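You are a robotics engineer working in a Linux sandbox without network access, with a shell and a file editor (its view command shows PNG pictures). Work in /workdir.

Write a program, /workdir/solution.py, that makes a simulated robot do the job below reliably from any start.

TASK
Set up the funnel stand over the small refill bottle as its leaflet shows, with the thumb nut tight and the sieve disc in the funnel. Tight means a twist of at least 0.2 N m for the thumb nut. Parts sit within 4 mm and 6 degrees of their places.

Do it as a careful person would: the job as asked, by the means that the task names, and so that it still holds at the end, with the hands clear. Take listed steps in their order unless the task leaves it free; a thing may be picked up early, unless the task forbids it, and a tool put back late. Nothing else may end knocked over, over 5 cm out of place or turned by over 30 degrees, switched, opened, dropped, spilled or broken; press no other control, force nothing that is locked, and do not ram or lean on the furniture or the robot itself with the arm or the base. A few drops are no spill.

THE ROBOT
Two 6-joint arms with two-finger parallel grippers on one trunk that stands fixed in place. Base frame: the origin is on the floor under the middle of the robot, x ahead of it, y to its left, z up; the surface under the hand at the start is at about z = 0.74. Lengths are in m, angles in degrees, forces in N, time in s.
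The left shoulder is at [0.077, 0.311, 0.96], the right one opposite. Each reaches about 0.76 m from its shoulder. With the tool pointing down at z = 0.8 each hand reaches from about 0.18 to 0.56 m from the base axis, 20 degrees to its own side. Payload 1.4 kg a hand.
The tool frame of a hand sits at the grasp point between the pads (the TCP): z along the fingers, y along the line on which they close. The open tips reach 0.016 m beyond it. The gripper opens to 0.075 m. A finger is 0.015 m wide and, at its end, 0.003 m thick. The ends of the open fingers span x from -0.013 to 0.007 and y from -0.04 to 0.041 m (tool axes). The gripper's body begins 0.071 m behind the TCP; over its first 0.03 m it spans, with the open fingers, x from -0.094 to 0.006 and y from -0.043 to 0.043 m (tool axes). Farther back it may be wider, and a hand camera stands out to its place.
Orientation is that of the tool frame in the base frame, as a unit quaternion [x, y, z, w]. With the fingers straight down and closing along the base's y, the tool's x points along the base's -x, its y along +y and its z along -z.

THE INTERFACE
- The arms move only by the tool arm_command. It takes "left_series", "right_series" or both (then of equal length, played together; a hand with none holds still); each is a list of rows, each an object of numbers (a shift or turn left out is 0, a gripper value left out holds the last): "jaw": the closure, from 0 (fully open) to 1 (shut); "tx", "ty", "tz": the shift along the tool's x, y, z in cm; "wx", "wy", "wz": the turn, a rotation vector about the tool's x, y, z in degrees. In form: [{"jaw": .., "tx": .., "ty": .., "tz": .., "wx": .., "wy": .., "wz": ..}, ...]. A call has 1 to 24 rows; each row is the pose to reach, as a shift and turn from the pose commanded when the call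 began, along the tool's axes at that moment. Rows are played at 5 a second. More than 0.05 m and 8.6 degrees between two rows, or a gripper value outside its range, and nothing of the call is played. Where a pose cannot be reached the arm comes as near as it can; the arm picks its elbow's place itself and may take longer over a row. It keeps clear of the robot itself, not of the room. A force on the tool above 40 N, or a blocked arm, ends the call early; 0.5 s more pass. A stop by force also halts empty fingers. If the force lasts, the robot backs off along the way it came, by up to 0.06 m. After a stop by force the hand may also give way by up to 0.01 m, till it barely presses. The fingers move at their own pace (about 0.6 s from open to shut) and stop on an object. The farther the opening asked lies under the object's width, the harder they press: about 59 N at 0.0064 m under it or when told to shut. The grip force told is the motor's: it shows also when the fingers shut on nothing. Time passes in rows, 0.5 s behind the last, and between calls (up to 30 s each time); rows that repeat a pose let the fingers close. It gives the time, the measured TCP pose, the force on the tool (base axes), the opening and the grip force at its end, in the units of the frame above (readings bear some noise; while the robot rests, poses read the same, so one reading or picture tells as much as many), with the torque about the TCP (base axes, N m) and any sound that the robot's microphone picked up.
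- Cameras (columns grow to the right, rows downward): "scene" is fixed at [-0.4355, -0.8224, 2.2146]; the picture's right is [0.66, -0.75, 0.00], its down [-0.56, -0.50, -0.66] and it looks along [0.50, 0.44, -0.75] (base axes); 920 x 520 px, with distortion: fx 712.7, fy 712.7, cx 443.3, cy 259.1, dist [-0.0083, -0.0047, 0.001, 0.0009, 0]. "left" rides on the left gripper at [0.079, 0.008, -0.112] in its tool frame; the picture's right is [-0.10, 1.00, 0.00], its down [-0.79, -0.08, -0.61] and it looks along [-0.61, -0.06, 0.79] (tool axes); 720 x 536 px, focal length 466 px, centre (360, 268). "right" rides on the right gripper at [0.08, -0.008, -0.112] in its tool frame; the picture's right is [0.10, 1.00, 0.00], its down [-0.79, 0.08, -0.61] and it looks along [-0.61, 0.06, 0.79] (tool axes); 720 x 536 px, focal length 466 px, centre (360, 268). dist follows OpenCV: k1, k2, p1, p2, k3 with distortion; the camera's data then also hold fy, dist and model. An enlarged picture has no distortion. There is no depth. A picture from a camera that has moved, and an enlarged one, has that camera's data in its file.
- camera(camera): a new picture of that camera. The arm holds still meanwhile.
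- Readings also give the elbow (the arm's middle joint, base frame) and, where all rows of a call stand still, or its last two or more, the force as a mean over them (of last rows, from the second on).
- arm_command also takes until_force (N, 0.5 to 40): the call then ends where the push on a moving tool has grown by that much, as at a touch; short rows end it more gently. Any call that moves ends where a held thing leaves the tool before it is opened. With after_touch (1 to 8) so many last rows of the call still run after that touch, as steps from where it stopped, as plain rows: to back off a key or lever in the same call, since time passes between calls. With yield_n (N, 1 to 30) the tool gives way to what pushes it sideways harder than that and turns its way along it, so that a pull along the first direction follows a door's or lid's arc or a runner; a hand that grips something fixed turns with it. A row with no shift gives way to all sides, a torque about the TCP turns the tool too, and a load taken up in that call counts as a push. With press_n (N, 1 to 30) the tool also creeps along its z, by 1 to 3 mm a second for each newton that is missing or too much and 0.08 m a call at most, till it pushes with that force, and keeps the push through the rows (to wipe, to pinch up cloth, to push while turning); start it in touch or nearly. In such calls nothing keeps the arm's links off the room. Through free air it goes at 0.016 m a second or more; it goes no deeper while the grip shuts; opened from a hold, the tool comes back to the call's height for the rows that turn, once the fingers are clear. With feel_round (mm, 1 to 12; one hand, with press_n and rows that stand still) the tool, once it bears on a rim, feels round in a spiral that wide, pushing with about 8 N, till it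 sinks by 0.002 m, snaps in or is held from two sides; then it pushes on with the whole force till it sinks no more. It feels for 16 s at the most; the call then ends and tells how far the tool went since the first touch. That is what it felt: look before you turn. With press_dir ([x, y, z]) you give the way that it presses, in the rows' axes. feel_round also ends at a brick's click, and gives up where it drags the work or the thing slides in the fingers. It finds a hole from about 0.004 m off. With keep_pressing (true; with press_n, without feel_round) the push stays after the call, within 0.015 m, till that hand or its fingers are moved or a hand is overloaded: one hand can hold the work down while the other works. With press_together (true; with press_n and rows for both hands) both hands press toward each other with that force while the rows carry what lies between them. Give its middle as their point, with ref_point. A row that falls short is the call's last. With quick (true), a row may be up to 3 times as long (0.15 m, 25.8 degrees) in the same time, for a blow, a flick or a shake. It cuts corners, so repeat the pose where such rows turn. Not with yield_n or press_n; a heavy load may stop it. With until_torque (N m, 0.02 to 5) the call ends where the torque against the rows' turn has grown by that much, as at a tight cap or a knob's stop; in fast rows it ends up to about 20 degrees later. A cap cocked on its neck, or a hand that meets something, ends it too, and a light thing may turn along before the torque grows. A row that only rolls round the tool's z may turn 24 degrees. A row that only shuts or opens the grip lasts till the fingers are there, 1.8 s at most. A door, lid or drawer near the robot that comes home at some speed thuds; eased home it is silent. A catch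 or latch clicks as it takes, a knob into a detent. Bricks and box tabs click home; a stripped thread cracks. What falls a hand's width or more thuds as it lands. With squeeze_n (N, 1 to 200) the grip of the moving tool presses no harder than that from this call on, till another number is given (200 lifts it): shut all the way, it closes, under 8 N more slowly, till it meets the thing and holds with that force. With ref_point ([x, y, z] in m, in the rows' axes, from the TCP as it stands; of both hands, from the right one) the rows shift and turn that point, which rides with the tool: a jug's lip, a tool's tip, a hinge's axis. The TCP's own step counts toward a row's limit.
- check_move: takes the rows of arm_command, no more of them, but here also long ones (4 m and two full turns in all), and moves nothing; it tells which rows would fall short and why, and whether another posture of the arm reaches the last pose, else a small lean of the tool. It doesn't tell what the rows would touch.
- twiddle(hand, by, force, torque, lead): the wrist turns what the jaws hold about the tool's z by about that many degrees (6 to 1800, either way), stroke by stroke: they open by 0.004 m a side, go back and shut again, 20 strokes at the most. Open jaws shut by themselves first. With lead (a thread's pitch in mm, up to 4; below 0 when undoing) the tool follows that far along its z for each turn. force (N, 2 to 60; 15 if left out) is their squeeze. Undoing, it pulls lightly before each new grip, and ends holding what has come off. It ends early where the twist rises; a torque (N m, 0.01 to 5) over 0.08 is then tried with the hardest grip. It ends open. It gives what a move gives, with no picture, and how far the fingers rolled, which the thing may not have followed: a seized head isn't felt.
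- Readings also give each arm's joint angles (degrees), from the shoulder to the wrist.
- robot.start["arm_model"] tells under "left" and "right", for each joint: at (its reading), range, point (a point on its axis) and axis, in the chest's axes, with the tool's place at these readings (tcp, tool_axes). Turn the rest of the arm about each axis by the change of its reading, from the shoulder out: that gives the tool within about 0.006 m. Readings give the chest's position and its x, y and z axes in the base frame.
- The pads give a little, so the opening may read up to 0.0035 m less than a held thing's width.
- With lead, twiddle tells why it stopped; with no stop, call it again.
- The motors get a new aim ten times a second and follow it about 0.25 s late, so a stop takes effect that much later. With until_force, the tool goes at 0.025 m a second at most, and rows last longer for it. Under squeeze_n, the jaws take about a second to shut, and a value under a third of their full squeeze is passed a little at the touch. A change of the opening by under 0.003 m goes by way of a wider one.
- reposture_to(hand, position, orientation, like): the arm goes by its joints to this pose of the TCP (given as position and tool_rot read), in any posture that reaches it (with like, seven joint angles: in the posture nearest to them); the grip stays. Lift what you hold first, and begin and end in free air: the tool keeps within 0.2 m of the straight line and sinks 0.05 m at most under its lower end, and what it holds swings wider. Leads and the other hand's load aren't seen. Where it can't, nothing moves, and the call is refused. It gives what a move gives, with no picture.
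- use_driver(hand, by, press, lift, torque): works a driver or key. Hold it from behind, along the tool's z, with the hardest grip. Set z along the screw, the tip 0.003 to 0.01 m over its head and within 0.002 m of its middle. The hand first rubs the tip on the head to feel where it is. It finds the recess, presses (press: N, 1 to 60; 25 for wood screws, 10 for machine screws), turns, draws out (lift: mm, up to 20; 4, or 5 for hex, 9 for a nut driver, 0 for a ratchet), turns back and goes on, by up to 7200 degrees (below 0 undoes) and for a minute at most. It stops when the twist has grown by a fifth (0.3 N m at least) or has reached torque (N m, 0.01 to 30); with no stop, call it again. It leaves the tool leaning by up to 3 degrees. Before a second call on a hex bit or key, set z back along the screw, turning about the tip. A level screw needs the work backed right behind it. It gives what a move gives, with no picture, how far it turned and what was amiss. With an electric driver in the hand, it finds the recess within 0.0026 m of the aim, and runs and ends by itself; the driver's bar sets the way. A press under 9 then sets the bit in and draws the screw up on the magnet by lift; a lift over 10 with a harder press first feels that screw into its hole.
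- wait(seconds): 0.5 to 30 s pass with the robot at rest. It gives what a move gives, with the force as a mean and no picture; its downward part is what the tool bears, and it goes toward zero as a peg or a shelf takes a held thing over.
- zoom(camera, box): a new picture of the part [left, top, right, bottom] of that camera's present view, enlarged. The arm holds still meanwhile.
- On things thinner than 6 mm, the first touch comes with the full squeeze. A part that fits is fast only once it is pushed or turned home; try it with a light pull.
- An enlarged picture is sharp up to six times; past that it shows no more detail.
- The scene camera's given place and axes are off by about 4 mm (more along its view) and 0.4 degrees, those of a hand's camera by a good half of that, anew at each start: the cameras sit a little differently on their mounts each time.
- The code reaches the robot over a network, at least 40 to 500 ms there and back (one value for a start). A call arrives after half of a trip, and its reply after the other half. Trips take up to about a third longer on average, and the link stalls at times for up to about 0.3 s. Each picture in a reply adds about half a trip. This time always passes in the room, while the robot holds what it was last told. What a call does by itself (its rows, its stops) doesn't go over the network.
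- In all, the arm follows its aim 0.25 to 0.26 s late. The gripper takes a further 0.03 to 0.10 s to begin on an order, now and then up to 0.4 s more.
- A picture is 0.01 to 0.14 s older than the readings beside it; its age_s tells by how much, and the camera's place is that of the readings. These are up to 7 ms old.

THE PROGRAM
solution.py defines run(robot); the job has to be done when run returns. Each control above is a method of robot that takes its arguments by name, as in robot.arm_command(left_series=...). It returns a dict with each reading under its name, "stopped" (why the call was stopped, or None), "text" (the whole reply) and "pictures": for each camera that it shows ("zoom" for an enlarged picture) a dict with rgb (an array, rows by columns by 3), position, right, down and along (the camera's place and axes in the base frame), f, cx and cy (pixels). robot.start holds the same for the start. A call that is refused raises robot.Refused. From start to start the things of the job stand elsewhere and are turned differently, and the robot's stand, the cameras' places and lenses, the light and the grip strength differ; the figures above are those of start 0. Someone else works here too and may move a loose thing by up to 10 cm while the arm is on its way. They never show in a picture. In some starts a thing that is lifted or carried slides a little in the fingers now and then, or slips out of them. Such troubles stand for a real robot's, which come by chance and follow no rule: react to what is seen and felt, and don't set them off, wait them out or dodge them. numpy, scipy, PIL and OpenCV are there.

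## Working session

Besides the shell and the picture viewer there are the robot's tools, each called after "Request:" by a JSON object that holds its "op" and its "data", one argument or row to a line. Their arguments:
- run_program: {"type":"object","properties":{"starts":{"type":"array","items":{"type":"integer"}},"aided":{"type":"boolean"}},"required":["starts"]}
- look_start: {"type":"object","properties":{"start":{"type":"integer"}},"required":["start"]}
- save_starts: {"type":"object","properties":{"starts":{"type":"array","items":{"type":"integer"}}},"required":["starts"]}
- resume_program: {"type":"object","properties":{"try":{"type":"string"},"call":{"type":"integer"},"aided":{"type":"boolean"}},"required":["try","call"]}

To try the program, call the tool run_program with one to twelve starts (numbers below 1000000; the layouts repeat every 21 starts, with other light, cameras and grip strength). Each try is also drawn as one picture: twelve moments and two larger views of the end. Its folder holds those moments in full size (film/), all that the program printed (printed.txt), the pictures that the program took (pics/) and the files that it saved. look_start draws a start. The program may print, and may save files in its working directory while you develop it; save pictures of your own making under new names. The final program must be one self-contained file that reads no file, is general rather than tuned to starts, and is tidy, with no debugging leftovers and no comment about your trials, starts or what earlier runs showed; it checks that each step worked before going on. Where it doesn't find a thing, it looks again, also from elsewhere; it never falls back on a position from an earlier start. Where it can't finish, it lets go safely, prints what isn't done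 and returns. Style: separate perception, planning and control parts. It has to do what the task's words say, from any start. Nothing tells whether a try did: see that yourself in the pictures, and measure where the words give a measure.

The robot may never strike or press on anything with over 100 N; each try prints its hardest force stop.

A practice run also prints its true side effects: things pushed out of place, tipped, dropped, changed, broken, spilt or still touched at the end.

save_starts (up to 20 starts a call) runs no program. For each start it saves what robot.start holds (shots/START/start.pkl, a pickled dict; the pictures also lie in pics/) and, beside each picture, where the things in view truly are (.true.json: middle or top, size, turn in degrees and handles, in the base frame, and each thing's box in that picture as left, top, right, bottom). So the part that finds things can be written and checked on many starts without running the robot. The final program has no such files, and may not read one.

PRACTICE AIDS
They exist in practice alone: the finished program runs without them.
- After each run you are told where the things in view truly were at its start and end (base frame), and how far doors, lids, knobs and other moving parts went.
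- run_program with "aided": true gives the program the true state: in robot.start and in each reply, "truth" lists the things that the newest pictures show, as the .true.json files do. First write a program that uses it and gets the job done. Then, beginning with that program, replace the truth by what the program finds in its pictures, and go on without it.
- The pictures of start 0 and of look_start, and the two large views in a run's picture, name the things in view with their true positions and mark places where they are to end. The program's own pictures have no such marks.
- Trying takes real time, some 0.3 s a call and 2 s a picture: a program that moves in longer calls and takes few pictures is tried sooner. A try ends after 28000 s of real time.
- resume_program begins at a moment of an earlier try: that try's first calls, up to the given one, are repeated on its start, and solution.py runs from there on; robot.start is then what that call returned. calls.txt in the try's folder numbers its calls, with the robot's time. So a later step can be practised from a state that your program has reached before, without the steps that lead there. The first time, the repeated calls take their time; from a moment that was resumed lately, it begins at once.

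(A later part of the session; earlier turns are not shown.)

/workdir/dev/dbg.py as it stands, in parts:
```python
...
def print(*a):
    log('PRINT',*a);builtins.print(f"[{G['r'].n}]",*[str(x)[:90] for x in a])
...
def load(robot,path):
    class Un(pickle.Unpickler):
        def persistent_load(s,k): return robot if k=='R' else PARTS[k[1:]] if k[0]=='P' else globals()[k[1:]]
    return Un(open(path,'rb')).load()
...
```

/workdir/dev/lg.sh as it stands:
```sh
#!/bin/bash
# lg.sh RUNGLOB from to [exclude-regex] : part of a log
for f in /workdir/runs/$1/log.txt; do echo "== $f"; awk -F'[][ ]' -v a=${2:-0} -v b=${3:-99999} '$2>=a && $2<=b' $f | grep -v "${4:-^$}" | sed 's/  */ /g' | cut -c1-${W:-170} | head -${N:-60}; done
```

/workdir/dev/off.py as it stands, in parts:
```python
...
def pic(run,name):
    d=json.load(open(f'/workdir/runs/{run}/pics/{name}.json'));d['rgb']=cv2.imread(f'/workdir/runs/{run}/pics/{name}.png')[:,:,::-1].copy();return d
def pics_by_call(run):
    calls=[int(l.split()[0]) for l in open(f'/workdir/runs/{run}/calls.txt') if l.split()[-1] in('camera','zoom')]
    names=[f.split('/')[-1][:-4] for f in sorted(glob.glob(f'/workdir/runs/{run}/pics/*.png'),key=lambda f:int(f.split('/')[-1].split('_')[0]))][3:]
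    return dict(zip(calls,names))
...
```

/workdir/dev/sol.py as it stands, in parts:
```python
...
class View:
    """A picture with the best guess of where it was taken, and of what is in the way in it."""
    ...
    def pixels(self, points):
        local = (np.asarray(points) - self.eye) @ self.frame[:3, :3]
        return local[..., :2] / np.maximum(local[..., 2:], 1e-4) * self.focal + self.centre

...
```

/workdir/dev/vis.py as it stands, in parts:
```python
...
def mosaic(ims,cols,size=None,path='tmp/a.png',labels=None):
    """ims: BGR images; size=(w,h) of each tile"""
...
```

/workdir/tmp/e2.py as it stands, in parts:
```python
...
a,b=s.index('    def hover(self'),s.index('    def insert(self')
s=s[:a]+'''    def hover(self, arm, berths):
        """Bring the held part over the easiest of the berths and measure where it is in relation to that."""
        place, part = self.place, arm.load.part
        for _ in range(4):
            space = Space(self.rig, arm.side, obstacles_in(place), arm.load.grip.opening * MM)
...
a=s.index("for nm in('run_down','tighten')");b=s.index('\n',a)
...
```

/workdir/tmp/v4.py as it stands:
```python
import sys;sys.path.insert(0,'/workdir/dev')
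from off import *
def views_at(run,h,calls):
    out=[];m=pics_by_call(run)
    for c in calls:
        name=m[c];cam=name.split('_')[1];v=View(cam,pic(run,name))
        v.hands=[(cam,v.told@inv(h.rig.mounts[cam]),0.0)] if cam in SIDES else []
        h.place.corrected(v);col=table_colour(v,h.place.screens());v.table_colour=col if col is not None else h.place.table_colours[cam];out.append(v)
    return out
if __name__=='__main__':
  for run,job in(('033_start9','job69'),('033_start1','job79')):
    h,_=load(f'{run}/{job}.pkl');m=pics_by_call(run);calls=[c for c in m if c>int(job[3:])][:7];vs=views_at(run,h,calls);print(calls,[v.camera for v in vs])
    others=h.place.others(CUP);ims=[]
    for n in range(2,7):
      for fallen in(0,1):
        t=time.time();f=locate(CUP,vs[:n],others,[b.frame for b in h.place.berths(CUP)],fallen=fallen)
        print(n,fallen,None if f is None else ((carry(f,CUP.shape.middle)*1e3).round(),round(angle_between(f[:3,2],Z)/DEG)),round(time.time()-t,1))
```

Request:
{"op": "run_program", "data": {
  "starts": [0,1,2,9,10,11,12,13,14,15,16,17],
  "aided": true
}}

```text
start 0: the program ran to its end; ended at 1374 s after 673 calls; force stops 0; side effects: none; picture: runs/034_start0/film.png
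truly, at the start (base frame, m): drip cup middle [0.567, -0.464, 0.749], turned -38.0 degrees; small refill bottle middle [0.524, -0.285, 0.802], turned 33.0 degrees; square post middle [0.573, 0.097, 0.849], turned -66.0 degrees; ring arm middle [0.319, 0.047, 0.746], turned -179.0 degrees; small orange funnel middle [0.433, 0.21, 0.779], turned -97.0 degrees; sieve disc middle [0.292, -0.236, 0.755], turned -166.0 degrees; thumb nut middle [0.37, 0.231, 0.747], turned -61.0 degrees
truly, at the end (base frame, m): drip cup middle [0.521, -0.135, 0.767], turned -25.0 degrees; small refill bottle middle [0.521, -0.135, 0.823], turned 66.0 degrees; square post middle [0.52, -0.041, 0.853], turned -90.0 degrees; ring arm middle [0.521, -0.099, 0.926], turned -90.0 degrees; small orange funnel middle [0.522, -0.135, 0.909], turned 172.0 degrees; sieve disc middle [0.523, -0.135, 0.949], turned 119.0 degrees; thumb nut middle [0.52, -0.041, 0.94], turned -141.0 degrees
[66] Setback: the drip cup is no longer in the fingers.
[246] Setback: the ring arm is no longer in the fingers.
[303] Setback: the thumb nut is no longer in the fingers.
[673] The funnel stand is set up.
calls 673 time 1374 cpu 105

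start 1: the program ran to its end; ended at 1454 s after 607 calls; force stops 0; side effects: none; picture: runs/034_start1/film.png
truly, at the start (base frame, m): drip cup middle [0.292, 0.0, 0.749], turned 112.0 degrees; small refill bottle middle [0.27, -0.125, 0.802], turned 117.0 degrees; square post middle [0.512, 0.251, 0.849], turned -83.0 degrees; ring arm middle [0.294, 0.173, 0.746], turned -111.0 degrees; small orange funnel middle [0.364, 0.249, 0.779], turned 73.0 degrees; sieve disc middle [0.406, -0.206, 0.755], turned -53.0 degrees; thumb nut middle [0.597, 0.166, 0.747], turned -99.0 degrees; funnel stand base middle [0.47, 0.0, 0.774], turned -90.0 degrees; funnel holder middle [0.506, 0.3, 0.78], turned -83.0 degrees
truly, at the end (base frame, m): drip cup middle [0.471, -0.035, 0.767], turned -170.0 degrees; small refill bottle middle [0.471, -0.035, 0.823], turned 37.0 degrees; square post middle [0.47, 0.059, 0.853], turned -90.0 degrees; ring arm middle [0.471, 0.001, 0.926], turned -89.0 degrees; small orange funnel middle [0.472, -0.035, 0.909], turned 44.0 degrees; sieve disc middle [0.472, -0.035, 0.949], turned -80.0 degrees; thumb nut middle [0.47, 0.059, 0.94], turned -166.0 degrees; funnel holder middle [0.506, 0.3, 0.78], turned -83.0 degrees
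[200] Setback: the ring arm is no longer in the fingers.
[263] Setback: the thumb nut is no longer in the fingers.
[554] Setback: the sieve disc is no longer in the fingers.
[607] The funnel stand is set up.
calls 607 time 1453 cpu 77

start 2: the program ran to its end; ended at 1342 s after 676 calls; force stops 0; side effects: none; picture: runs/034_start2/film.png
truly, at the start (base frame, m): drip cup middle [0.393, -0.144, 0.749], turned -53.0 degrees; small refill bottle middle [0.349, -0.263, 0.802], turned 73.0 degrees; square post middle [0.53, 0.082, 0.849], turned -70.0 degrees; ring arm middle [0.324, 0.032, 0.746], turned 125.0 degrees; small orange funnel middle [0.535, 0.296, 0.779], turned -61.0 degrees; sieve disc middle [0.542, -0.33, 0.755], turned -127.0 degrees; thumb nut middle [0.372, 0.227, 0.747], turned 24.0 degrees; funnel holder middle [0.513, 0.129, 0.78], turned -70.0 degrees; funnel stand base middle [0.52, -0.1, 0.774], turned -90.0 degrees
truly, at the end (base frame, m): drip cup middle [0.52, -0.135, 0.767], turned -112.0 degrees; small refill bottle middle [0.52, -0.134, 0.823], turned 148.0 degrees; square post middle [0.52, -0.041, 0.853], turned -90.0 degrees; ring arm middle [0.52, -0.099, 0.926], turned -90.0 degrees; small orange funnel middle [0.52, -0.135, 0.909], turned 67.0 degrees; sieve disc middle [0.519, -0.134, 0.949], turned -52.0 degrees; thumb nut middle [0.52, -0.041, 0.94], turned -67.0 degrees
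[198] Setback: the ring arm is no longer in the fingers.
[257] Setback: the thumb nut is no longer in the fingers.
[563] Setback: the funnel is no longer in the fingers.
[676] The funnel stand is set up.
calls 676 time 1342 cpu 118

start 9: the program ran to its end; ended at 1906 s after 968 calls; force stops 0; side effects: fs nut is still touched; picture: runs/034_start9/film.png
truly, at the start (base frame, m): drip cup middle [0.35, -0.338, 0.749], turned -128.0 degrees; small refill bottle middle [0.509, -0.589, 0.802], turned 44.0 degrees; square post middle [0.484, 0.104, 0.849], turned -110.0 degrees; ring arm middle [0.269, 0.025, 0.746], turned 43.0 degrees; small orange funnel middle [0.525, 0.038, 0.779], turned 87.0 degrees; sieve disc middle [0.508, -0.437, 0.755], turned 2.0 degrees; thumb nut middle [0.332, -0.086, 0.747], turned -23.0 degrees; funnel stand base middle [0.47, -0.15, 0.774], turned -90.0 degrees; funnel holder middle [0.501, 0.151, 0.78], turned -110.0 degrees; funnel stand leaflet middle [0.695, -0.254, 0.873], turned -92.0 degrees
truly, at the end (base frame, m): drip cup middle [0.47, -0.184, 0.767], turned -63.0 degrees; small refill bottle middle [0.471, -0.184, 0.823], turned -90.0 degrees; square post middle [0.47, -0.091, 0.853], turned -90.0 degrees; ring arm middle [0.466, -0.149, 0.926], turned -93.0 degrees; small orange funnel middle [0.525, 0.038, 0.779], turned 87.0 degrees; sieve disc middle [0.508, -0.437, 0.755], turned 2.0 degrees; thumb nut middle [0.468, -0.092, 0.941], turned -129.0 degrees; funnel stand base middle [0.47, -0.15, 0.774], turned -90.0 degrees; funnel stand leaflet middle [0.695, -0.254, 0.873], turned -92.0 degrees; funnel holder middle [0.501, 0.15, 0.78], turned -110.0 degrees
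[70] Setback: the drip cup is no longer in the fingers.
[123] Setback: the bottle is no longer in the fingers.
[250] Setback: the thumb nut is no longer in the fingers.
[543] Setback: the thumb nut does not sit right.
[768] Setback: the thumb nut does not sit right.
[787] Setback: the right arm did not get through (it fell short).
[968] CAPPED
calls 968 time 1906 cpu 89

start 10: the program ran to its end; ended at 1510 s after 491 calls; force stops 0; side effects: none; picture: runs/034_start10/film.png
truly, at the start (base frame, m): drip cup middle [0.562, -0.18, 0.749], turned 90.0 degrees; small refill bottle middle [0.291, -0.162, 0.802], turned -168.0 degrees; square post middle [0.516, 0.271, 0.849], turned -93.0 degrees; ring arm middle [0.302, 0.23, 0.746], turned 163.0 degrees; small orange funnel middle [0.339, 0.28, 0.779], turned -110.0 degrees; sieve disc middle [0.378, -0.143, 0.755], turned -79.0 degrees; thumb nut middle [0.336, 0.107, 0.747], turned 6.0 degrees; funnel holder middle [0.519, 0.321, 0.78], turned -93.0 degrees; funnel stand base middle [0.47, 0.05, 0.774], turned -90.0 degrees
truly, at the end (base frame, m): drip cup middle [0.471, 0.015, 0.767], turned -64.0 degrees; small refill bottle middle [0.471, 0.014, 0.823], turned -93.0 degrees; square post middle [0.576, 0.102, 0.795], turned 5.0 degrees; ring arm middle [0.302, 0.23, 0.746], turned 163.0 degrees; small orange funnel middle [0.339, 0.28, 0.779], turned -110.0 degrees; sieve disc middle [0.378, -0.143, 0.755], turned -79.0 degrees; thumb nut middle [0.336, 0.107, 0.747], turned 6.0 degrees; funnel holder middle [0.519, 0.321, 0.78], turned -93.0 degrees
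[56] Setback: the drip cup is not where it was.
[58] Setback: the drip cup is not where it was.
[73] Setback: the drip cup cannot be put there as it is held.
[75] Setback: the drip cup cannot be put there as it is held.
[104] Setback: the drip cup cannot be put there as it is held.
[223] Setback: the post is no longer in the fingers.
[266] Setback: not found: post.
[281] Setback: there is no way to take the post.
[289] Setback: there is no way to take the post.
[326] Setback: not found: post.
[344] Setback: there is no way to take the post.
[376] Setback: there is no way to take the post.
[414] Setback: not found: post.
[449] Setback: not found: post.
[489] Setback: there is no way to take the post.
[491] Not in place: post, ring arm, thumb nut, funnel, sieve disc.
calls 491 time 1510 cpu 364

start 11: the program ran to its end; ended at 1103 s after 353 calls; force stops 0; side effects: none; picture: runs/034_start11/film.png
truly, at the start (base frame, m): drip cup middle [0.35, -0.09, 0.749], turned 167.0 degrees; small refill bottle middle [0.569, -0.264, 0.802], turned -44.0 degrees; square post middle [0.564, 0.1, 0.849], turned -99.0 degrees; ring arm middle [0.259, 0.145, 0.746], turned -141.0 degrees; small orange funnel middle [0.4, 0.241, 0.779], turned -72.0 degrees; sieve disc middle [0.397, -0.512, 0.755], turned 51.0 degrees; thumb nut middle [0.326, -0.26, 0.747], turned 41.0 degrees; funnel stand base middle [0.47, -0.1, 0.774], turned -90.0 degrees
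truly, at the end (base frame, m): drip cup middle [0.47, -0.135, 0.767], turned 123.0 degrees; small refill bottle middle [0.469, -0.135, 0.823], turned 0.0 degrees; square post middle [0.568, -0.053, 0.748], turned 31.0 degrees; ring arm middle [0.259, 0.145, 0.746], turned -141.0 degrees; small orange funnel middle [0.4, 0.241, 0.779], turned -72.0 degrees; sieve disc middle [0.397, -0.512, 0.755], turned 51.0 degrees; thumb nut middle [0.326, -0.26, 0.747], turned 41.0 degrees
[72] Setback: the right arm did not get through (out of reach).
[166] Setback: the post is no longer in the fingers.
[209] Setback: not found: post.
[216] Setback: there is no way to take the post.
[224] Setback: there is no way to take the post.
[260] Setback: not found: post.
[276] Setback: there is no way to take the post.
[285] Setback: there is no way to take the post.
[294] Setback: there is no way to take the post.
[335] Setback: not found: post.
[352] Setback: there is no way to take the post.
[353] Not in place: post, ring arm, thumb nut, funnel, sieve disc.
calls 353 time 1103 cpu 273

start 12: the program ran to its end; ended at 1846 s after 945 calls; force stops 0; side effects: fs nut is still touched; picture: runs/034_start12/film.png
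truly, at the start (base frame, m): drip cup middle [0.331, -0.043, 0.749], turned -94.0 degrees; small refill bottle middle [0.382, -0.134, 0.802], turned 110.0 degrees; square post middle [0.49, 0.173, 0.849], turned -109.0 degrees; ring arm middle [0.302, 0.132, 0.746], turned 78.0 degrees; small orange funnel middle [0.568, 0.218, 0.779], turned -42.0 degrees; sieve disc middle [0.522, -0.286, 0.755], turned -36.0 degrees; thumb nut middle [0.693, 0.159, 0.747], turned -124.0 degrees; funnel stand base middle [0.52, -0.1, 0.774], turned -90.0 degrees; funnel holder middle [0.506, 0.22, 0.78], turned -109.0 degrees; funnel stand leaflet middle [0.747, -0.155, 0.873], turned -79.0 degrees
truly, at the end (base frame, m): drip cup middle [0.521, -0.135, 0.767], turned -145.0 degrees; small refill bottle middle [0.521, -0.135, 0.823], turned 51.0 degrees; square post middle [0.521, -0.041, 0.853], turned -90.0 degrees; ring arm middle [0.521, -0.099, 0.923], turned -90.0 degrees; small orange funnel middle [0.568, 0.218, 0.779], turned -42.0 degrees; sieve disc middle [0.522, -0.286, 0.755], turned -36.0 degrees; thumb nut middle [0.522, -0.041, 0.94], turned -170.0 degrees; funnel stand base middle [0.52, -0.1, 0.774], turned -90.0 degrees; funnel stand leaflet middle [0.747, -0.155, 0.873], turned -79.0 degrees; funnel holder middle [0.504, 0.221, 0.78], turned -109.0 degrees
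[72] Setback: the drip cup is no longer in the fingers.
[202] Setback: the ring arm is no longer in the fingers.
[261] Setback: the thumb nut is no longer in the fingers.
[276] Setback: the thumb nut is not where it was.
[282] Setback: the thumb nut is not where it was.
[284] Setback: there is no room to grip the thumb nut.
[284] Setback: there is no way to take the thumb nut.
[386] Setback: the right arm did not get through (it fell short).
[672] Setback: the thumb nut does not sit right.
[945] CAPPED
calls 945 time 1846 cpu 127

start 13: the program ran to its end; ended at 2156 s after 843 calls; force stops 0; side effects: fs funnel on the floor; picture: runs/034_start13/film.png
truly, at the start (base frame, m): drip cup middle [0.397, -0.289, 0.749], turned -87.0 degrees; small refill bottle middle [0.312, -0.379, 0.802], turned 45.0 degrees; square post middle [0.697, 0.018, 0.849], turned -118.0 degrees; ring arm middle [0.515, 0.166, 0.746], turned 29.0 degrees; small orange funnel middle [0.479, 0.009, 0.779], turned -66.0 degrees; sieve disc middle [0.293, -0.17, 0.755], turned 111.0 degrees; thumb nut middle [0.393, -0.138, 0.747], turned -147.0 degrees
truly, at the end (base frame, m): drip cup middle [0.483, -0.179, 0.767], turned -22.0 degrees; small refill bottle middle [0.483, -0.179, 0.823], turned 134.0 degrees; square post middle [0.552, -0.113, 0.853], turned -136.0 degrees; ring arm middle [0.509, -0.153, 0.927], turned -137.0 degrees; small orange funnel middle [0.497, -0.096, 0.019], turned -86.0 degrees; sieve disc middle [0.293, -0.17, 0.755], turned 111.0 degrees; thumb nut middle [0.552, -0.113, 0.94], turned 85.0 degrees
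[216] Setback: the ring arm is no longer in the fingers.
[229] Setback: the funnel is not where it was.
[268] Setback: not found: funnel.
[316] Setback: the thumb nut is no longer in the fingers.
[353] Setback: not found: funnel.
[421] Setback: the thumb nut would not go into its place.
[447] Setback: the fingers did not close well on the thumb nut.
[449] Setback: the thumb nut is not where it was.
[683] Setback: not found: funnel.
[718] Setback: not found: funnel.
[754] Setback: not found: funnel.
[789] Setback: not found: funnel.
[826] Setback: not found: funnel.
[843] CAPPED
calls 843 time 2156 cpu 245

start 14: the program ran to its end; ended at 1252 s after 655 calls; force stops 0; side effects: none; picture: runs/034_start14/film.png
truly, at the start (base frame, m): drip cup middle [0.317, 0.003, 0.749], turned -133.0 degrees; small refill bottle middle [0.39, -0.248, 0.802], turned 32.0 degrees; square post middle [0.528, 0.247, 0.849], turned -85.0 degrees; ring arm middle [0.26, 0.222, 0.746], turned 165.0 degrees; small orange funnel middle [0.39, 0.222, 0.779], turned 116.0 degrees; sieve disc middle [0.545, -0.298, 0.755], turned 150.0 degrees; thumb nut middle [0.633, 0.169, 0.747], turned -139.0 degrees; funnel holder middle [0.524, 0.297, 0.78], turned -85.0 degrees; funnel stand base middle [0.47, 0.0, 0.774], turned -90.0 degrees
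truly, at the end (base frame, m): drip cup middle [0.47, -0.035, 0.767], turned 167.0 degrees; small refill bottle middle [0.469, -0.035, 0.823], turned 120.0 degrees; square post middle [0.47, 0.059, 0.853], turned -90.0 degrees; ring arm middle [0.471, 0.001, 0.926], turned -90.0 degrees; small orange funnel middle [0.472, -0.035, 0.909], turned 157.0 degrees; sieve disc middle [0.472, -0.034, 0.949], turned -150.0 degrees; thumb nut middle [0.47, 0.059, 0.94], turned 148.0 degrees; funnel holder middle [0.524, 0.297, 0.78], turned -86.0 degrees
[191] Setback: the ring arm is no longer in the fingers.
[252] Setback: the thumb nut is no longer in the fingers.
[537] Setback: the funnel is no longer in the fingers.
[655] The funnel stand is set up.
calls 655 time 1252 cpu 113

start 15: the program ran to its end; ended at 1307 s after 719 calls; force stops 0; side effects: none; picture: runs/034_start15/film.png
truly, at the start (base frame, m): drip cup middle [0.374, 0.019, 0.749], turned -87.0 degrees; small refill bottle middle [0.49, -0.277, 0.802], turned 39.0 degrees; square post middle [0.56, 0.16, 0.849], turned -90.0 degrees; ring arm middle [0.421, 0.236, 0.746], turned 87.0 degrees; small orange funnel middle [0.484, 0.263, 0.779], turned 8.0 degrees; sieve disc middle [0.39, -0.199, 0.755], turned -17.0 degrees; thumb nut middle [0.506, 0.088, 0.747], turned 147.0 degrees; funnel holder middle [0.56, 0.21, 0.78], turned -90.0 degrees; funnel stand base middle [0.52, -0.05, 0.774], turned -90.0 degrees
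truly, at the end (base frame, m): drip cup middle [0.521, -0.085, 0.767], turned -118.0 degrees; small refill bottle middle [0.521, -0.084, 0.823], turned 78.0 degrees; square post middle [0.52, 0.009, 0.853], turned -90.0 degrees; ring arm middle [0.52, -0.049, 0.926], turned -90.0 degrees; small orange funnel middle [0.519, -0.085, 0.909], turned -112.0 degrees; sieve disc middle [0.519, -0.084, 0.949], turned -77.0 degrees; thumb nut middle [0.52, 0.009, 0.94], turned 104.0 degrees
[67] Setback: the drip cup is no longer in the fingers.
[127] Setback: the right arm did not get through (it fell short).
[128] Setback: the right arm did not get through (it fell short).
[129] Setback: the right arm did not get through (it fell short).
[134] Setback: the right arm did not get through (it fell short).
[135] Setback: the right arm did not get through (it fell short).
[335] Setback: the thumb nut is no longer in the fingers.
[719] The funnel stand is set up.
calls 719 time 1306 cpu 91

start 16: the program ran to its end; ended at 1349 s after 696 calls; force stops 0; side effects: none; picture: runs/034_start16/film.png
truly, at the start (base frame, m): drip cup middle [0.517, -0.199, 0.749], turned 113.0 degrees; small refill bottle middle [0.526, -0.052, 0.802], turned 111.0 degrees; square post middle [0.49, 0.365, 0.849], turned -119.0 degrees; ring arm middle [0.364, 0.289, 0.746], turned 110.0 degrees; small orange funnel middle [0.368, 0.218, 0.779], turned -51.0 degrees; sieve disc middle [0.393, -0.116, 0.755], turned 172.0 degrees; thumb nut middle [0.364, 0.127, 0.747], turned -66.0 degrees; funnel stand base middle [0.52, 0.1, 0.774], turned -90.0 degrees; funnel holder middle [0.514, 0.409, 0.78], turned -119.0 degrees
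truly, at the end (base frame, m): drip cup middle [0.52, 0.066, 0.767], turned -158.0 degrees; small refill bottle middle [0.52, 0.067, 0.823], turned 171.0 degrees; square post middle [0.52, 0.159, 0.853], turned 90.0 degrees; ring arm middle [0.521, 0.101, 0.926], turned -89.0 degrees; small orange funnel middle [0.521, 0.064, 0.909], turned -53.0 degrees; sieve disc middle [0.521, 0.063, 0.949], turned -146.0 degrees; thumb nut middle [0.52, 0.159, 0.94], turned -33.0 degrees; funnel holder middle [0.514, 0.409, 0.78], turned -119.0 degrees
[144] Setback: the post is no longer in the fingers.
[310] Setback: the ring arm is no longer in the fingers.
[644] Setback: the sieve disc is no longer in the fingers.
[696] The funnel stand is set up.
calls 696 time 1349 cpu 94

start 17: the program ran to its end; ended at 1466 s after 771 calls; force stops 0; side effects: none; picture: runs/034_start17/film.png
truly, at the start (base frame, m): drip cup middle [0.568, -0.39, 0.749], turned 96.0 degrees; small refill bottle middle [0.48, -0.235, 0.802], turned -115.0 degrees; square post middle [0.536, 0.114, 0.849], turned -114.0 degrees; ring arm middle [0.393, 0.234, 0.746], turned -111.0 degrees; small orange funnel middle [0.39, 0.265, 0.779], turned 145.0 degrees; sieve disc middle [0.297, -0.334, 0.755], turned 57.0 degrees; thumb nut middle [0.374, -0.054, 0.747], turned -124.0 degrees
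truly, at the end (base frame, m): drip cup middle [0.47, -0.086, 0.767], turned 158.0 degrees; small refill bottle middle [0.47, -0.086, 0.823], turned -165.0 degrees; square post middle [0.47, 0.01, 0.853], turned 0.0 degrees; ring arm middle [0.47, -0.049, 0.926], turned -89.0 degrees; small orange funnel middle [0.471, -0.085, 0.91], turned 5.0 degrees; sieve disc middle [0.469, -0.084, 0.949], turned 162.0 degrees; thumb nut middle [0.47, 0.009, 0.94], turned 162.0 degrees
[104] Setback: the bottle is no longer in the fingers.
[164] Setback: the post is no longer in the fingers.
[246] Setback: the bottle could not be lined up with its place.
[686] Setback: the funnel is no longer in the fingers.
[771] The funnel stand is set up.
calls 771 time 1466 cpu 103
```

```bash
cd /workdir; W=200 N=75 dev/lg.sh 034_start9 245 420 'carry\|descended\|   right\|   left\|   scene'
```

```text
== /workdir/runs/034_start9/log.txt
[245 522s] grip w 25.5 miss [-0.2 -0.2 0.6] shift [ 0.1 0.4 -0.3 0.2 0.1 -0.1]
[247 523s] load ['0.95/0.73'] [ 0.2 0.2 -1. 0. -0.3 -0. ] w 25.5 d52
[248 525s] FAULT drop thumb nut [349. -66. 807.] 9
[250 528s] PRINT Setback: the thumb nut is no longer in the fingers.
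[250 528s] MOVE cpu 59
[256 546s] find thumb nut 2 [382. -86. 740.] 0 T:[0.385, -0.088, 0.747] y127.0 t180
[260 560s] examine thumb nut 0.74/1.00 0.75/1.00 ('at', [380.0, -89.0, 740.0], 'tilt', 0, 'd', [-1.5, -2.5, 0.4, 0.1, -0.0, -0.0]) T:[0.385, -0.088, 0.747] y127.0 t180 d53
[260 560s] audit 2 [] [] ['0.79/0.50', '0.62/0.26', '0.87/0.69', '0.78/0.08', '0.79/0.40', '0.87/0.44', '0.65/0.11', '0.59/0.05']
[260 560s] MOVE cpu 63
[260 560s] TAKE thumb nut right 0 lean 30 cost 0.1 -> post
[263 570s] examine thumb nut 0.75/1.00 0.75/1.00 ('at', [382.0, -87.0, 740.0], 'tilt', 0, 'd', [1.6, 1.7, -0.0, 0.0, 0.0, -0.0]) T:[0.385, -0.088, 0.747] y127.0 t180 d54
[265 572s] examine thumb nut 0.77/1.00 0.77/1.00 ('at', [383.0, -87.0, 740.0], 'tilt', 0, 'd', [0.5, 0.1, 0.1, -0.0, -0.0, -0.0]) T:[0.385, -0.088, 0.747] y127.0 t180 d55
[268 576s] grip w 25.5 miss [-0.6 0.5 0.7] shift [0.6 1.6 0.2 0.3 0.1 0.2]
[270 577s] load ['0.60/0.76', '0.60/0.76', '0.57/0.78', '0.58/0.76', '0.50/0.80', '0.38/0.72', '0.47/0.84', '0.46/0.80'] [-0. -0.4 -0.6 -0.2 -1.4 0.1] w 25.5 d56
[274 592s] load ['0.62/0.74', '0.62/0.74', '0.61/0.74', '0.61/0.74', '0.51/0.80', '0.44/0.86', '0.46/0.80', '0.43/0.79'] [-0.1 0.3 -0.8 0.1 -0.5 -0.1] w 25.5 d57
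[276 592s] gauge thumb nut [ 3.3 1.7 -5.7 0.1 0.5 0. ] sd 1.6 T:[0.474, -0.088, 0.973] y173.0 t178
[283 602s] insert True
[285 608s] load ['0.58/0.74', '0.58/0.74', '0.56/0.76', '0.55/0.77', '0.47/0.80', '0.46/0.78', '0.35/0.77', '0.46/0.77'] [-1.6 -0.9 -2.6 -0.4 -0.7 0.2] w 25.5 d61
[285 608s] screw 60 -50
[286 611s] run_down False 50 axis [471.1 -90.2 943.1] hand [-0.4 -0.6 -1.8] grip [-2. -0.7 1.2] M 0.03 w 25.5 N 0.949 123.0 A -90.0 4 P -90.0
[303 635s] run_down False 110 axis [468.9 -92.7 935.4] hand [-0.4 2.3 -1.3] grip [ 3.1 -0.8 4.5] M 0.05 w 25.0 N 0.94 39.0 A -93.0 1 P -90.0
[316 654s] run_down False 110 axis [467.5 -92.8 934. ] hand [0.2 3.6 0.7] grip [ 0.1 -0.6 -1.7] M -0.05 w 25.7 N 0.94 -57.0 A -93.0 1 P -90.0
[323 668s] run_down False 110 axis [467.4 -92.8 934.6] hand [0.9 2.1 0.6] grip [-0.3 -0.6 -0.3] M 0.06 w 25.1 N 0.941 -167.0 A -93.0 1 P -90.0
[328 675s] load ['0.69/0.79'] [ 1.3 0.6 0.1 0.1 -2.4 -0. ] w 25.9 d62
[329 680s] run_down False 110 axis [466.8 -93.7 933.9] hand [1. 3.6 0.3] grip [ 0.6 -0.6 1.4] M 0.07 w 25.9 N 0.94 85.0 A -93.0 1 P -90.0
[335 692s] run_down False 110 axis [465.8 -93.7 934.5] hand [1.3 4.6 0.1] grip [ 0.4 -0.6 -0.9] M 0.07 w 25.3 N 0.941 -24.0 A -93.0 1 P -90.0
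[340 699s] load ['0.69/0.74'] [-0.7 0.7 -0.2 0.2 -2.4 -0.1] w 24.8 d63
[341 705s] run_down False 110 axis [465.5 -93. 935. ] hand [ 0.6 4.6 -0.2] grip [-0.6 -0.7 0.2] M 0.10 w 24.8 N 0.94 -140.0 A -93.0 1 P -90.0
[347 716s] run_down False 110 axis [466.3 -93.8 934.5] hand [ 1.5 2.2 -0.2] grip [ 1.5 -0.4 1.1] M 0.11 w 25.7 N 0.94 112.0 A -94.0 1 P -90.0
[355 726s] load ['0.65/0.73', '0.65/0.73', '0.64/0.73', '0.67/0.74', '0.49/0.71', '0.57/0.74', '0.39/0.75', '0.55/0.59'] [-0.4 0.6 -0.3 0.2 -2. -0.1] w 25.0 d64
[356 731s] run_down False 110 axis [465.5 -93.3 934.9] hand [ 1.4 4.4 -0.3] grip [-0.7 -0.6 -0.3] M 0.05 w 25.0 N 0.94 8.0 A -93.0 1 P -90.0
[363 740s] load ['0.68/0.76'] [ 0.5 0.7 0.4 0.2 -2.2 -0.1] w 25.4 d65
[364 745s] run_down False 110 axis [465.2 -93.5 934.3] hand [1.5 2.8 0.6] grip [ 0.5 -0.7 1. ] M 0.05 w 25.4 N 0.94 -103.0 A -93.0 1 P -90.0
[371 757s] run_down False 110 axis [465.3 -93.2 934.9] hand [1.5 2.5 0.2] grip [ 1.1 -0.8 -0.5] M 0.04 w 25.6 N 0.941 150.0 A -93.0 1 P -90.0
[378 769s] run_down False 110 axis [465. -92.8 934.7] hand [1.5 3.7 0. ] grip [ 0.2 -0.7 0.7] M 0.08 w 25.2 N 0.94 43.0 A -94.0 1 P -90.0
[386 779s] load ['0.66/0.77', '0.66/0.77', '0.62/0.77', '0.67/0.73', '0.52/0.70', '0.54/0.81', '0.44/0.82', '0.56/0.71'] [-0.2 0.9 0.2 0.2 -2. -0.1] w 26.1 d66
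[387 784s] run_down False 110 axis [464.8 -92.5 934.6] hand [1.6 2.4 0.9] grip [ 0. -0.8 -2.8] M 0.08 w 26.1 N 0.94 -66.0 A -93.0 1 P -90.0
[393 797s] run_down False 110 axis [465.6 -93. 934.6] hand [ 0.6 4.2 -0.4] grip [ 2.4 -0.6 1.4] M 0.10 w 25.1 N 0.94 -169.0 A -93.0 1 P -90.0
[398 804s] load ['0.68/0.75'] [ 0.1 0.6 0. 0.2 -1.7 -0.1] w 24.8 d67
[399 809s] run_down False 110 axis [465.5 -93. 934.6] hand [0.8 4. 0.1] grip [-0.2 -0.5 1.6] M -0.07 w 24.8 N 0.94 68.0 A -93.0 1 P -90.0
[405 821s] run_down False 110 axis [466. -93.8 934.2] hand [0.6 4.3 0.2] grip [ 1.8 -0.6 1. ] M 0.09 w 25.3 N 0.941 -42.0 A -93.0 1 P -90.0
[412 830s] load ['0.65/0.76', '0.65/0.76', '0.51/0.73', '0.65/0.76', '0.55/0.75', '0.59/0.66', '0.42/0.84', '0.56/0.63'] [-1.7 0.8 -0.8 0.3 -1.3 -0.2] w 25.3 d68
[413 836s] run_down False 110 axis [466.6 -92.8 935.7] hand [ 0.9 4.6 -0.5] grip [-0.5 -0.7 -0.7] M 0.08 w 25.3 N 0.94 -134.0 A -93.0 1 P -90.0
[418 843s] load ['0.67/0.73', '0.67/0.73', '0.54/0.72', '0.67/0.74', '0.50/0.74', '0.50/0.71', '0.50/0.71', '0.53/0.63'] [ 0.1 0.7 -0.1 0.2 -1.7 -0.1] w 24.7 d69
[419 848s] run_down False 110 axis [465.5 -92.7 935.8] hand [ 1.7 3.1 -0.1] grip [ 0.7 -0.7 -0.1] M -0.05 w 24.7 N 0.94 131.0 A -94.0 1 P -90.0
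```

```bash
cd /workdir; grep -h "thumb nut" runs/034_start*/log.txt | grep -A1 "FAULT" | grep -v "^--" | cut -c1-150 | head -0; for s in runs/034_start*; do grep -A8 "FAULT drop thumb" $s/log.txt | grep "examine\|find" | head -2 | cut -c1-170 | sed "s#^#${s##*start} #"; done; cat > tmp/n1.py <<'EOF'
from v4 import *
ims=[]
for run,job,calls,pl in(('034_start9','job260',[260,263,265],[.383,-.087,.747]),('034_start9','job260',[270,274],None)):
    h,_=load(f'{run}/{job}.pkl')
    for v in views_at(run,h,calls):
        c=v.pixels(pl).astype(int) if pl else np.array([380,250])
        c=np.clip(c,70,v.size-70);ims.append(v.rgb[c[1]-70:c[1]+70,c[0]-70:c[0]+70,::-1])
m=pics_by_call('034_start9');print({k:v for k,v in m.items() if 235<k<280})
h,_=load('034_start9/job250.pkl')
for c in [k for k in m if 236<k<248]:
    v=views_at('034_start9',h,[c])[0];c=np.clip(v.pixels([.332,-.086,.747] if c<245 else [.332,-.086,.777]).astype(int),70,v.size-70);ims.append(v.rgb[c[1]-70:c[1]+70,c[0]-70:c[0]+70,::-1])
mosaic(ims,5,(340,340),'/workdir/tmp/a.png')
EOF
cd tmp; python3 n1.py
```

```text
0 [310 701s]   find thumb nut 2 [462.  66. 740.] 0 T:[0.472, 0.066, 0.747] y-70.0 t0
0 [314 718s]  examine thumb nut 0.85/1.00 0.85/1.00 ('at', [461.0, 62.0, 740.0], 'tilt', 0, 'd', [-1.3, -4.0, -0.4, -0.0, 0.0, -0.0]) T:[0.472, 0.066, 0.747] y-70.0 t0 d64
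1 [269 689s]   find thumb nut 2 [579. 175. 740.] 0 T:[0.57, 0.177, 0.747] y-96.0 t0
1 [272 700s]  examine thumb nut 0.87/1.00 0.87/1.00 ('at', [579.0, 178.0, 740.0], 'tilt', 0, 'd', [-0.2, 2.1, -0.0, 0.0, -0.0, 0.0]) T:[0.57, 0.177, 0.747] y-96.0 t0 d57
12 [267 591s]   find thumb nut 2 [577.  48. 738.] 2 T:[0.58, 0.05, 0.747] y101.0 t180
12 [269 596s]  examine thumb nut 0.72/1.00 0.74/1.00 ('at', [578.0, 50.0, 740.0], 'tilt', 0, 'd', [1.1, 1.6, 1.5, -2.1, 0.8, 0.0]) T:[0.58, 0.05, 0.747] y101.0 t180 d53
13 [322 787s]   find funnel 2 False False T(old):[0.497, -0.096, 0.019] y-86.0 t69
13 [322 787s]   find thumb nut 2 [376. -99. 741.] 17 T:[0.378, -0.095, 0.747] y-91.0 t180
14 [257 535s]   find thumb nut 2 [572. 142. 740.] 0 T:[0.564, 0.143, 0.747] y-145.0 t0
14 [259 542s]  examine thumb nut 0.87/1.00 0.87/1.00 ('at', [574.0, 144.0, 740.0], 'tilt', 0, 'd', [2.5, 1.6, -0.4, 0.0, 0.0, -0.0]) T:[0.564, 0.143, 0.747] y-145.0 t0 d53
15 [341 687s]   find thumb nut 2 [470. 120. 740.] 0 T:[0.47, 0.122, 0.747] y164.0 t0
15 [343 695s]  examine thumb nut 0.85/1.00 0.86/1.00 ('at', [474.0, 119.0, 740.0], 'tilt', 0, 'd', [3.6, -0.6, 0.0, 0.0, -0.0, 0.0]) T:[0.47, 0.122, 0.747] y164.0 t0 d68
2 [262 591s]   find thumb nut 2 [411. 137. 740.] 0 T:[0.415, 0.137, 0.747] y19.0 t0
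2 [264 598s]  examine thumb nut 0.85/1.00 0.85/1.00 ('at', [411.0, 138.0, 740.0], 'tilt', 0, 'd', [0.2, 1.1, 0.0, -0.0, -0.0, -0.0]) T:[0.415, 0.137, 0.747] y19.0 t0 d53
9 [256 546s]   find thumb nut 2 [382. -86. 740.] 0 T:[0.385, -0.088, 0.747] y127.0 t180
9 [260 560s]  examine thumb nut 0.74/1.00 0.75/1.00 ('at', [380.0, -89.0, 740.0], 'tilt', 0, 'd', [-1.5, -2.5, 0.4, 0.1, -0.0, -0.0]) T:[0.385, -0.088, 0.747] y127.0 t180 d
{236: '272_zoom', 240: '277_right', 242: '279_right', 247: '284_right', 253: '290_scene', 256: '293_left', 260: '297_right', 263: '301_right', 265: '303_right', 270: '308_right', 274: '312_right', 275: '313_zoom', 276: '314_zoom'}
```

View /workdir/tmp/a.png

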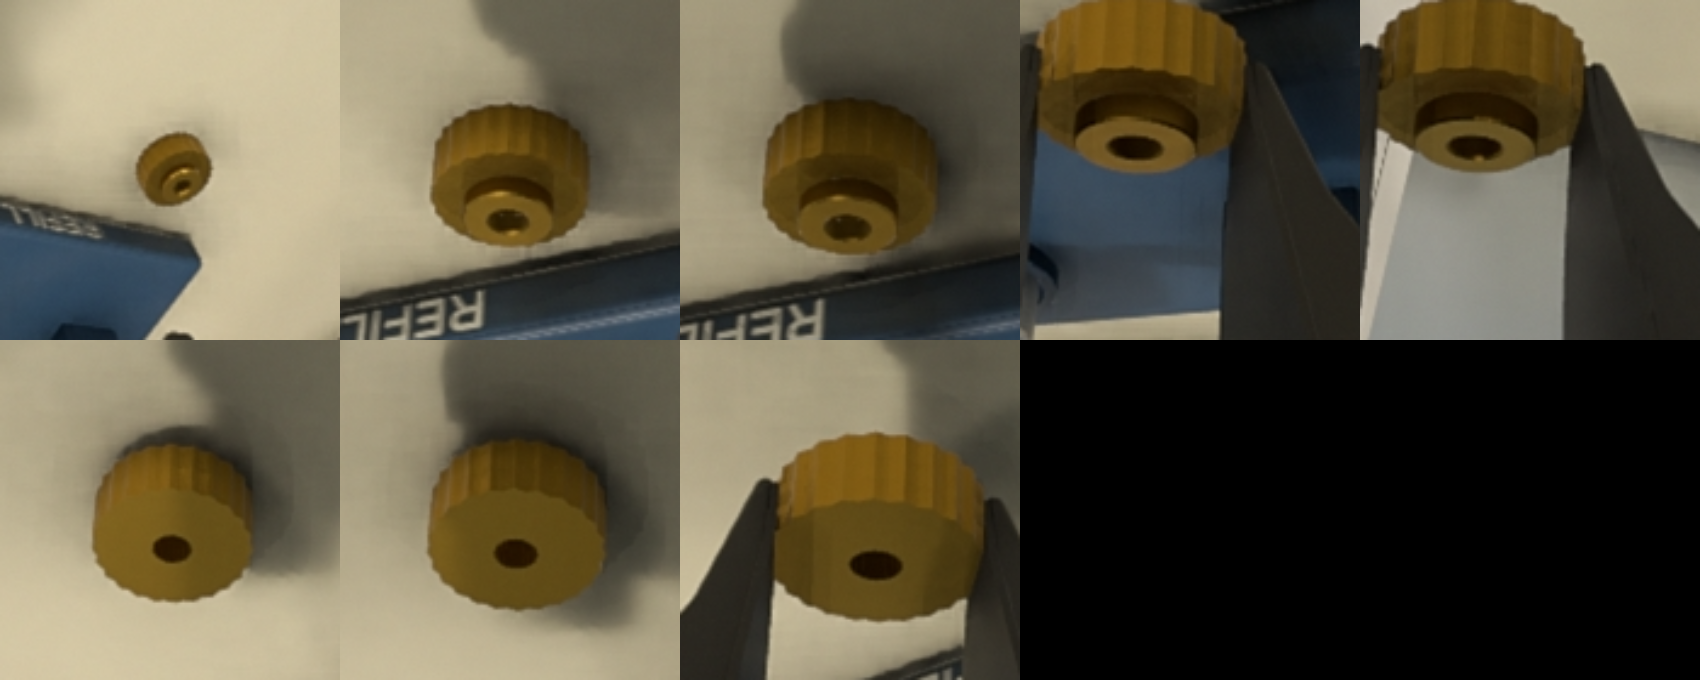

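```bash
cd /workdir; for s in runs/034_start* runs/031_start6; do grep -A14 "ring arm is no longer" $s/log.txt | grep "examine ring" | head -1 | cut -c1-190 | sed "s#^#${s##*start} #"; done; grep -h "arm" runs/034_start*/log.txt | grep -c "t180"; python3 - <<'EOF'
import json,glob
d=json.load(open(glob.glob('/workdir/shots/0/pics/*scene*.true.json')[0]))
for t in (d if isinstance(d,list) else d.get('things',d)): print(str(t)[:330])
EOF
```

```text
0 [256 584s]  examine ring arm 0.81/1.00 0.81/1.00 ('at', [408.0, 2.0, 747.0], 'tilt', 20, 'd', [-3.5, 0.9, 1.0, 0.5, -0.1, 0.7]) T:[0.434, -0.051, 0.754] y-76.0 t20 d50
1 [210 555s]  examine ring arm 0.88/1.00 0.88/1.00 ('at', [363.0, 229.0, 740.0], 'tilt', 0, 'd', [3.4, -0.4, -0.0, -0.4, 0.2, -0.7]) T:[0.315, 0.185, 0.746] y-133.0 t0 d43
12 [211 490s]  examine ring arm 0.85/1.00 0.85/1.00 ('at', [313.0, 64.0, 740.0], 'tilt', 0, 'd', [-0.4, -0.1, 0.6, -0.2, 0.1, 0.3]) T:[0.357, 0.024, 0.746] y-43.0 t0 d39
13 [226 528s]  examine ring arm 0.84/1.00 0.85/1.00 ('at', [519.0, 49.0, 740.0], 'tilt', 0, 'd', [-4.0, 2.0, -0.8, 0.0, 0.1, -0.5]) T:[0.465, 0.053, 0.746] y-178.0 t0 d44
14 [200 437s]  examine ring arm 0.82/1.00 0.83/1.00 ('at', [375.0, 2.0, 747.0], 'tilt', 25, 'd', [-2.0, -1.3, 1.5, 0.7, 0.3, 0.6]) T:[0.394, -0.047, 0.757] y-59.0 t25 d39
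16 [320 682s]  examine ring arm 0.87/0.99 0.87/0.99 ('at', [430.0, 53.0, 740.0], 'tilt', 0, 'd', [-1.3, 3.0, 0.2, 0.1, -0.0, 0.1]) T:[0.448, -0.004, 0.746] y-78.0 t0 d60
2 [210 487s]  examine ring arm 0.75/0.93 0.76/0.93 ('at', [329.0, 272.0, 741.0], 'tilt', 0, 'd', [-6.6, -3.1, -1.7, -0.6, 0.6, -0.5]) T:[0.31, 0.221, 0.746] y-118.0 t0 d39
6 [278 644s]  examine ring arm 0.21/0.96 0.09/0.94 NONE T:[0.449, 0.209, 0.766] y84.0 t90 d64
0
{'name': 'drip cup', 'centre': [0.567, -0.464, 0.749], 'size': [0.058, 0.058, 0.018], 'yaw': -38.0, 'tilt': 0, 'foot_top_z': [0.74, 0.758], 'box': [590, 345, 614, 368]}
{'name': 'small refill bottle', 'centre': [0.524, -0.285, 0.802], 'size': [0.05, 0.05, 0.125], 'yaw': 33.0, 'tilt': 0, 'foot_top_z': [0.74, 0.865], 'box': [522, 317, 544, 335]}
{'name': 'square post', 'centre': [0.573, 0.097, 0.849], 'size': [0.016, 0.016, 0.19], 'yaw': -66.0, 'tilt': 0, 'foot_top_z': [0.754, 0.944], 'box': [429, 194, 437, 241]}
{'name': 'ring arm', 'centre': [0.319, 0.047, 0.746], 'size': [0.142, 0.068, 0.012], 'yaw': -179.0, 'tilt': 0, 'foot_top_z': [0.74, 0.752], 'box': [359, 289, 405, 330]}
{'name': 'small orange funnel', 'centre': [0.433, 0.21, 0.779], 'size': [0.058, 0.058, 0.079], 'yaw': -97.0, 'tilt': 0, 'foot_top_z': [0.74, 0.819], 'box': [357, 228, 379, 257]}
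{'name': 'sieve disc', 'centre': [0.292, -0.236, 0.755], 'size': [0.05, 0.05, 0.03], 'yaw': -166.0, 'tilt': 0, 'foot_top_z': [0.74, 0.77], 'box': [448, 368, 469, 387]}
{'name': 'thumb nut', 'centre': [0.37, 0.231, 0.747], 'size': [0.027, 0.027, 0.014], 'yaw': -61.0, 'tilt': 0, 'foot_top_z': [0.74, 0.754], 'box': [342, 257, 353, 267]}
```

```bash
cd /workdir; W=170 N=30 dev/lg.sh 031_start6 245 330 'carry\|descended\|   right\|   left\|   scene'; cat > tmp/n1.py <<'EOF'
from v4 import *
ims=[];run='031_start6';m=pics_by_call(run)
for c in [k for k in m if 251<k<300]:
    d=pic(run,m[c]);v=View('x',d)
    if 'scene' in m[c]: continue
    c=v.pixels([.449,.209,.766]).astype(int)
    if (c<0).any() or (c>v.size).any(): continue
    c=np.clip(c,150,v.size-150);ims.append(v.rgb[c[1]-150:c[1]+150,c[0]-150:c[0]+150,::-1])
mosaic([np.clip(i*1.6,0,255).astype(np.uint8) for i in ims[:8]],4,(420,420),'/workdir/tmp/a.png')
EOF
cd tmp; python3 n1.py
```

```text
== /workdir/runs/031_start6/log.txt
[248 552s] grip w 14.7 miss [ 0.7 0.4 -0.2] shift [-0. -0.5 0.1 0. -0. -0.1]
[249 554s] MOVED holder [0.552, 0.113, 0.786] -> [0.558, 0.11, 0.798] tilt 13 yaw -19.0 -18.0
[250 554s] load ['0.68/0.58', '0.46/0.65', '0.51/0.56', '0.22/0.73', '0.34/0.53', '0.16/0.84', '0.30/0.50'] [ 0.3 -0.5 0.2 -0.2 -0.1 0.1] w 14.7 d63
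[251 558s] MOVED holder [0.558, 0.11, 0.798] -> [0.551, 0.114, 0.78] tilt 0 yaw -18.0 -19.0
[251 558s] TEXT ['heard: thud', 'stopped in row 12 (left hand): the held thing left the tool; the commanded pose is now the measured one']
[251 558s] PRINT Setback: the ring arm is no longer in the fingers.
[251 558s] MOVE cpu 82
[257 573s] find ring arm 2 False False T:[0.449, 0.209, 0.766] y84.0 t90
[263 595s] find ring arm 3 False False T:[0.449, 0.209, 0.766] y84.0 t90
[267 609s] find ring arm 4 False False T:[0.449, 0.209, 0.766] y84.0 t90
[267 609s] find ring arm 2 False False T:[0.449, 0.209, 0.766] y84.0 t90
[271 620s] find ring arm 5 False False T:[0.449, 0.209, 0.766] y84.0 t90
[271 620s] find ring arm 2 False False T:[0.449, 0.209, 0.766] y84.0 t90
[273 625s] find ring arm 6 False False T:[0.449, 0.209, 0.766] y84.0 t90
[273 625s] find ring arm 2 False False T:[0.449, 0.209, 0.766] y84.0 t90
[276 637s] find ring arm 7 False False T:[0.449, 0.209, 0.766] y84.0 t90
[276 637s] find ring arm 2 [ 199. -519. 748.] 22 T:[0.449, 0.209, 0.766] y84.0 t90
[278 644s] examine ring arm 0.21/0.96 0.09/0.94 NONE T:[0.449, 0.209, 0.766] y84.0 t90 d64
[281 654s] find ring arm 8 False False T:[0.449, 0.209, 0.766] y84.0 t90
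[281 654s] find ring arm 2 False False T:[0.449, 0.209, 0.766] y84.0 t90
[284 667s] find ring arm 9 False False T:[0.449, 0.209, 0.766] y84.0 t90
[284 667s] find ring arm 2 False False T:[0.449, 0.209, 0.766] y84.0 t90
[287 678s] find ring arm 10 False False T:[0.449, 0.209, 0.766] y84.0 t90
[287 678s] find ring arm 2 False False T:[0.449, 0.209, 0.766] y84.0 t90
[289 684s] find ring arm 11 False False T:[0.449, 0.209, 0.766] y84.0 t90
[289 684s] find ring arm 2 False False T:[0.449, 0.209, 0.766] y84.0 t90
[289 684s] PRINT Setback: not found: ring arm.
[289 684s] MOVE cpu 102
[293 696s] find ring arm 2 False False T:[0.449, 0.209, 0.766] y84.0 t90
[297 711s] find ring arm 3 False False T:[0.449, 0.209, 0.766] y84.0 t90
```

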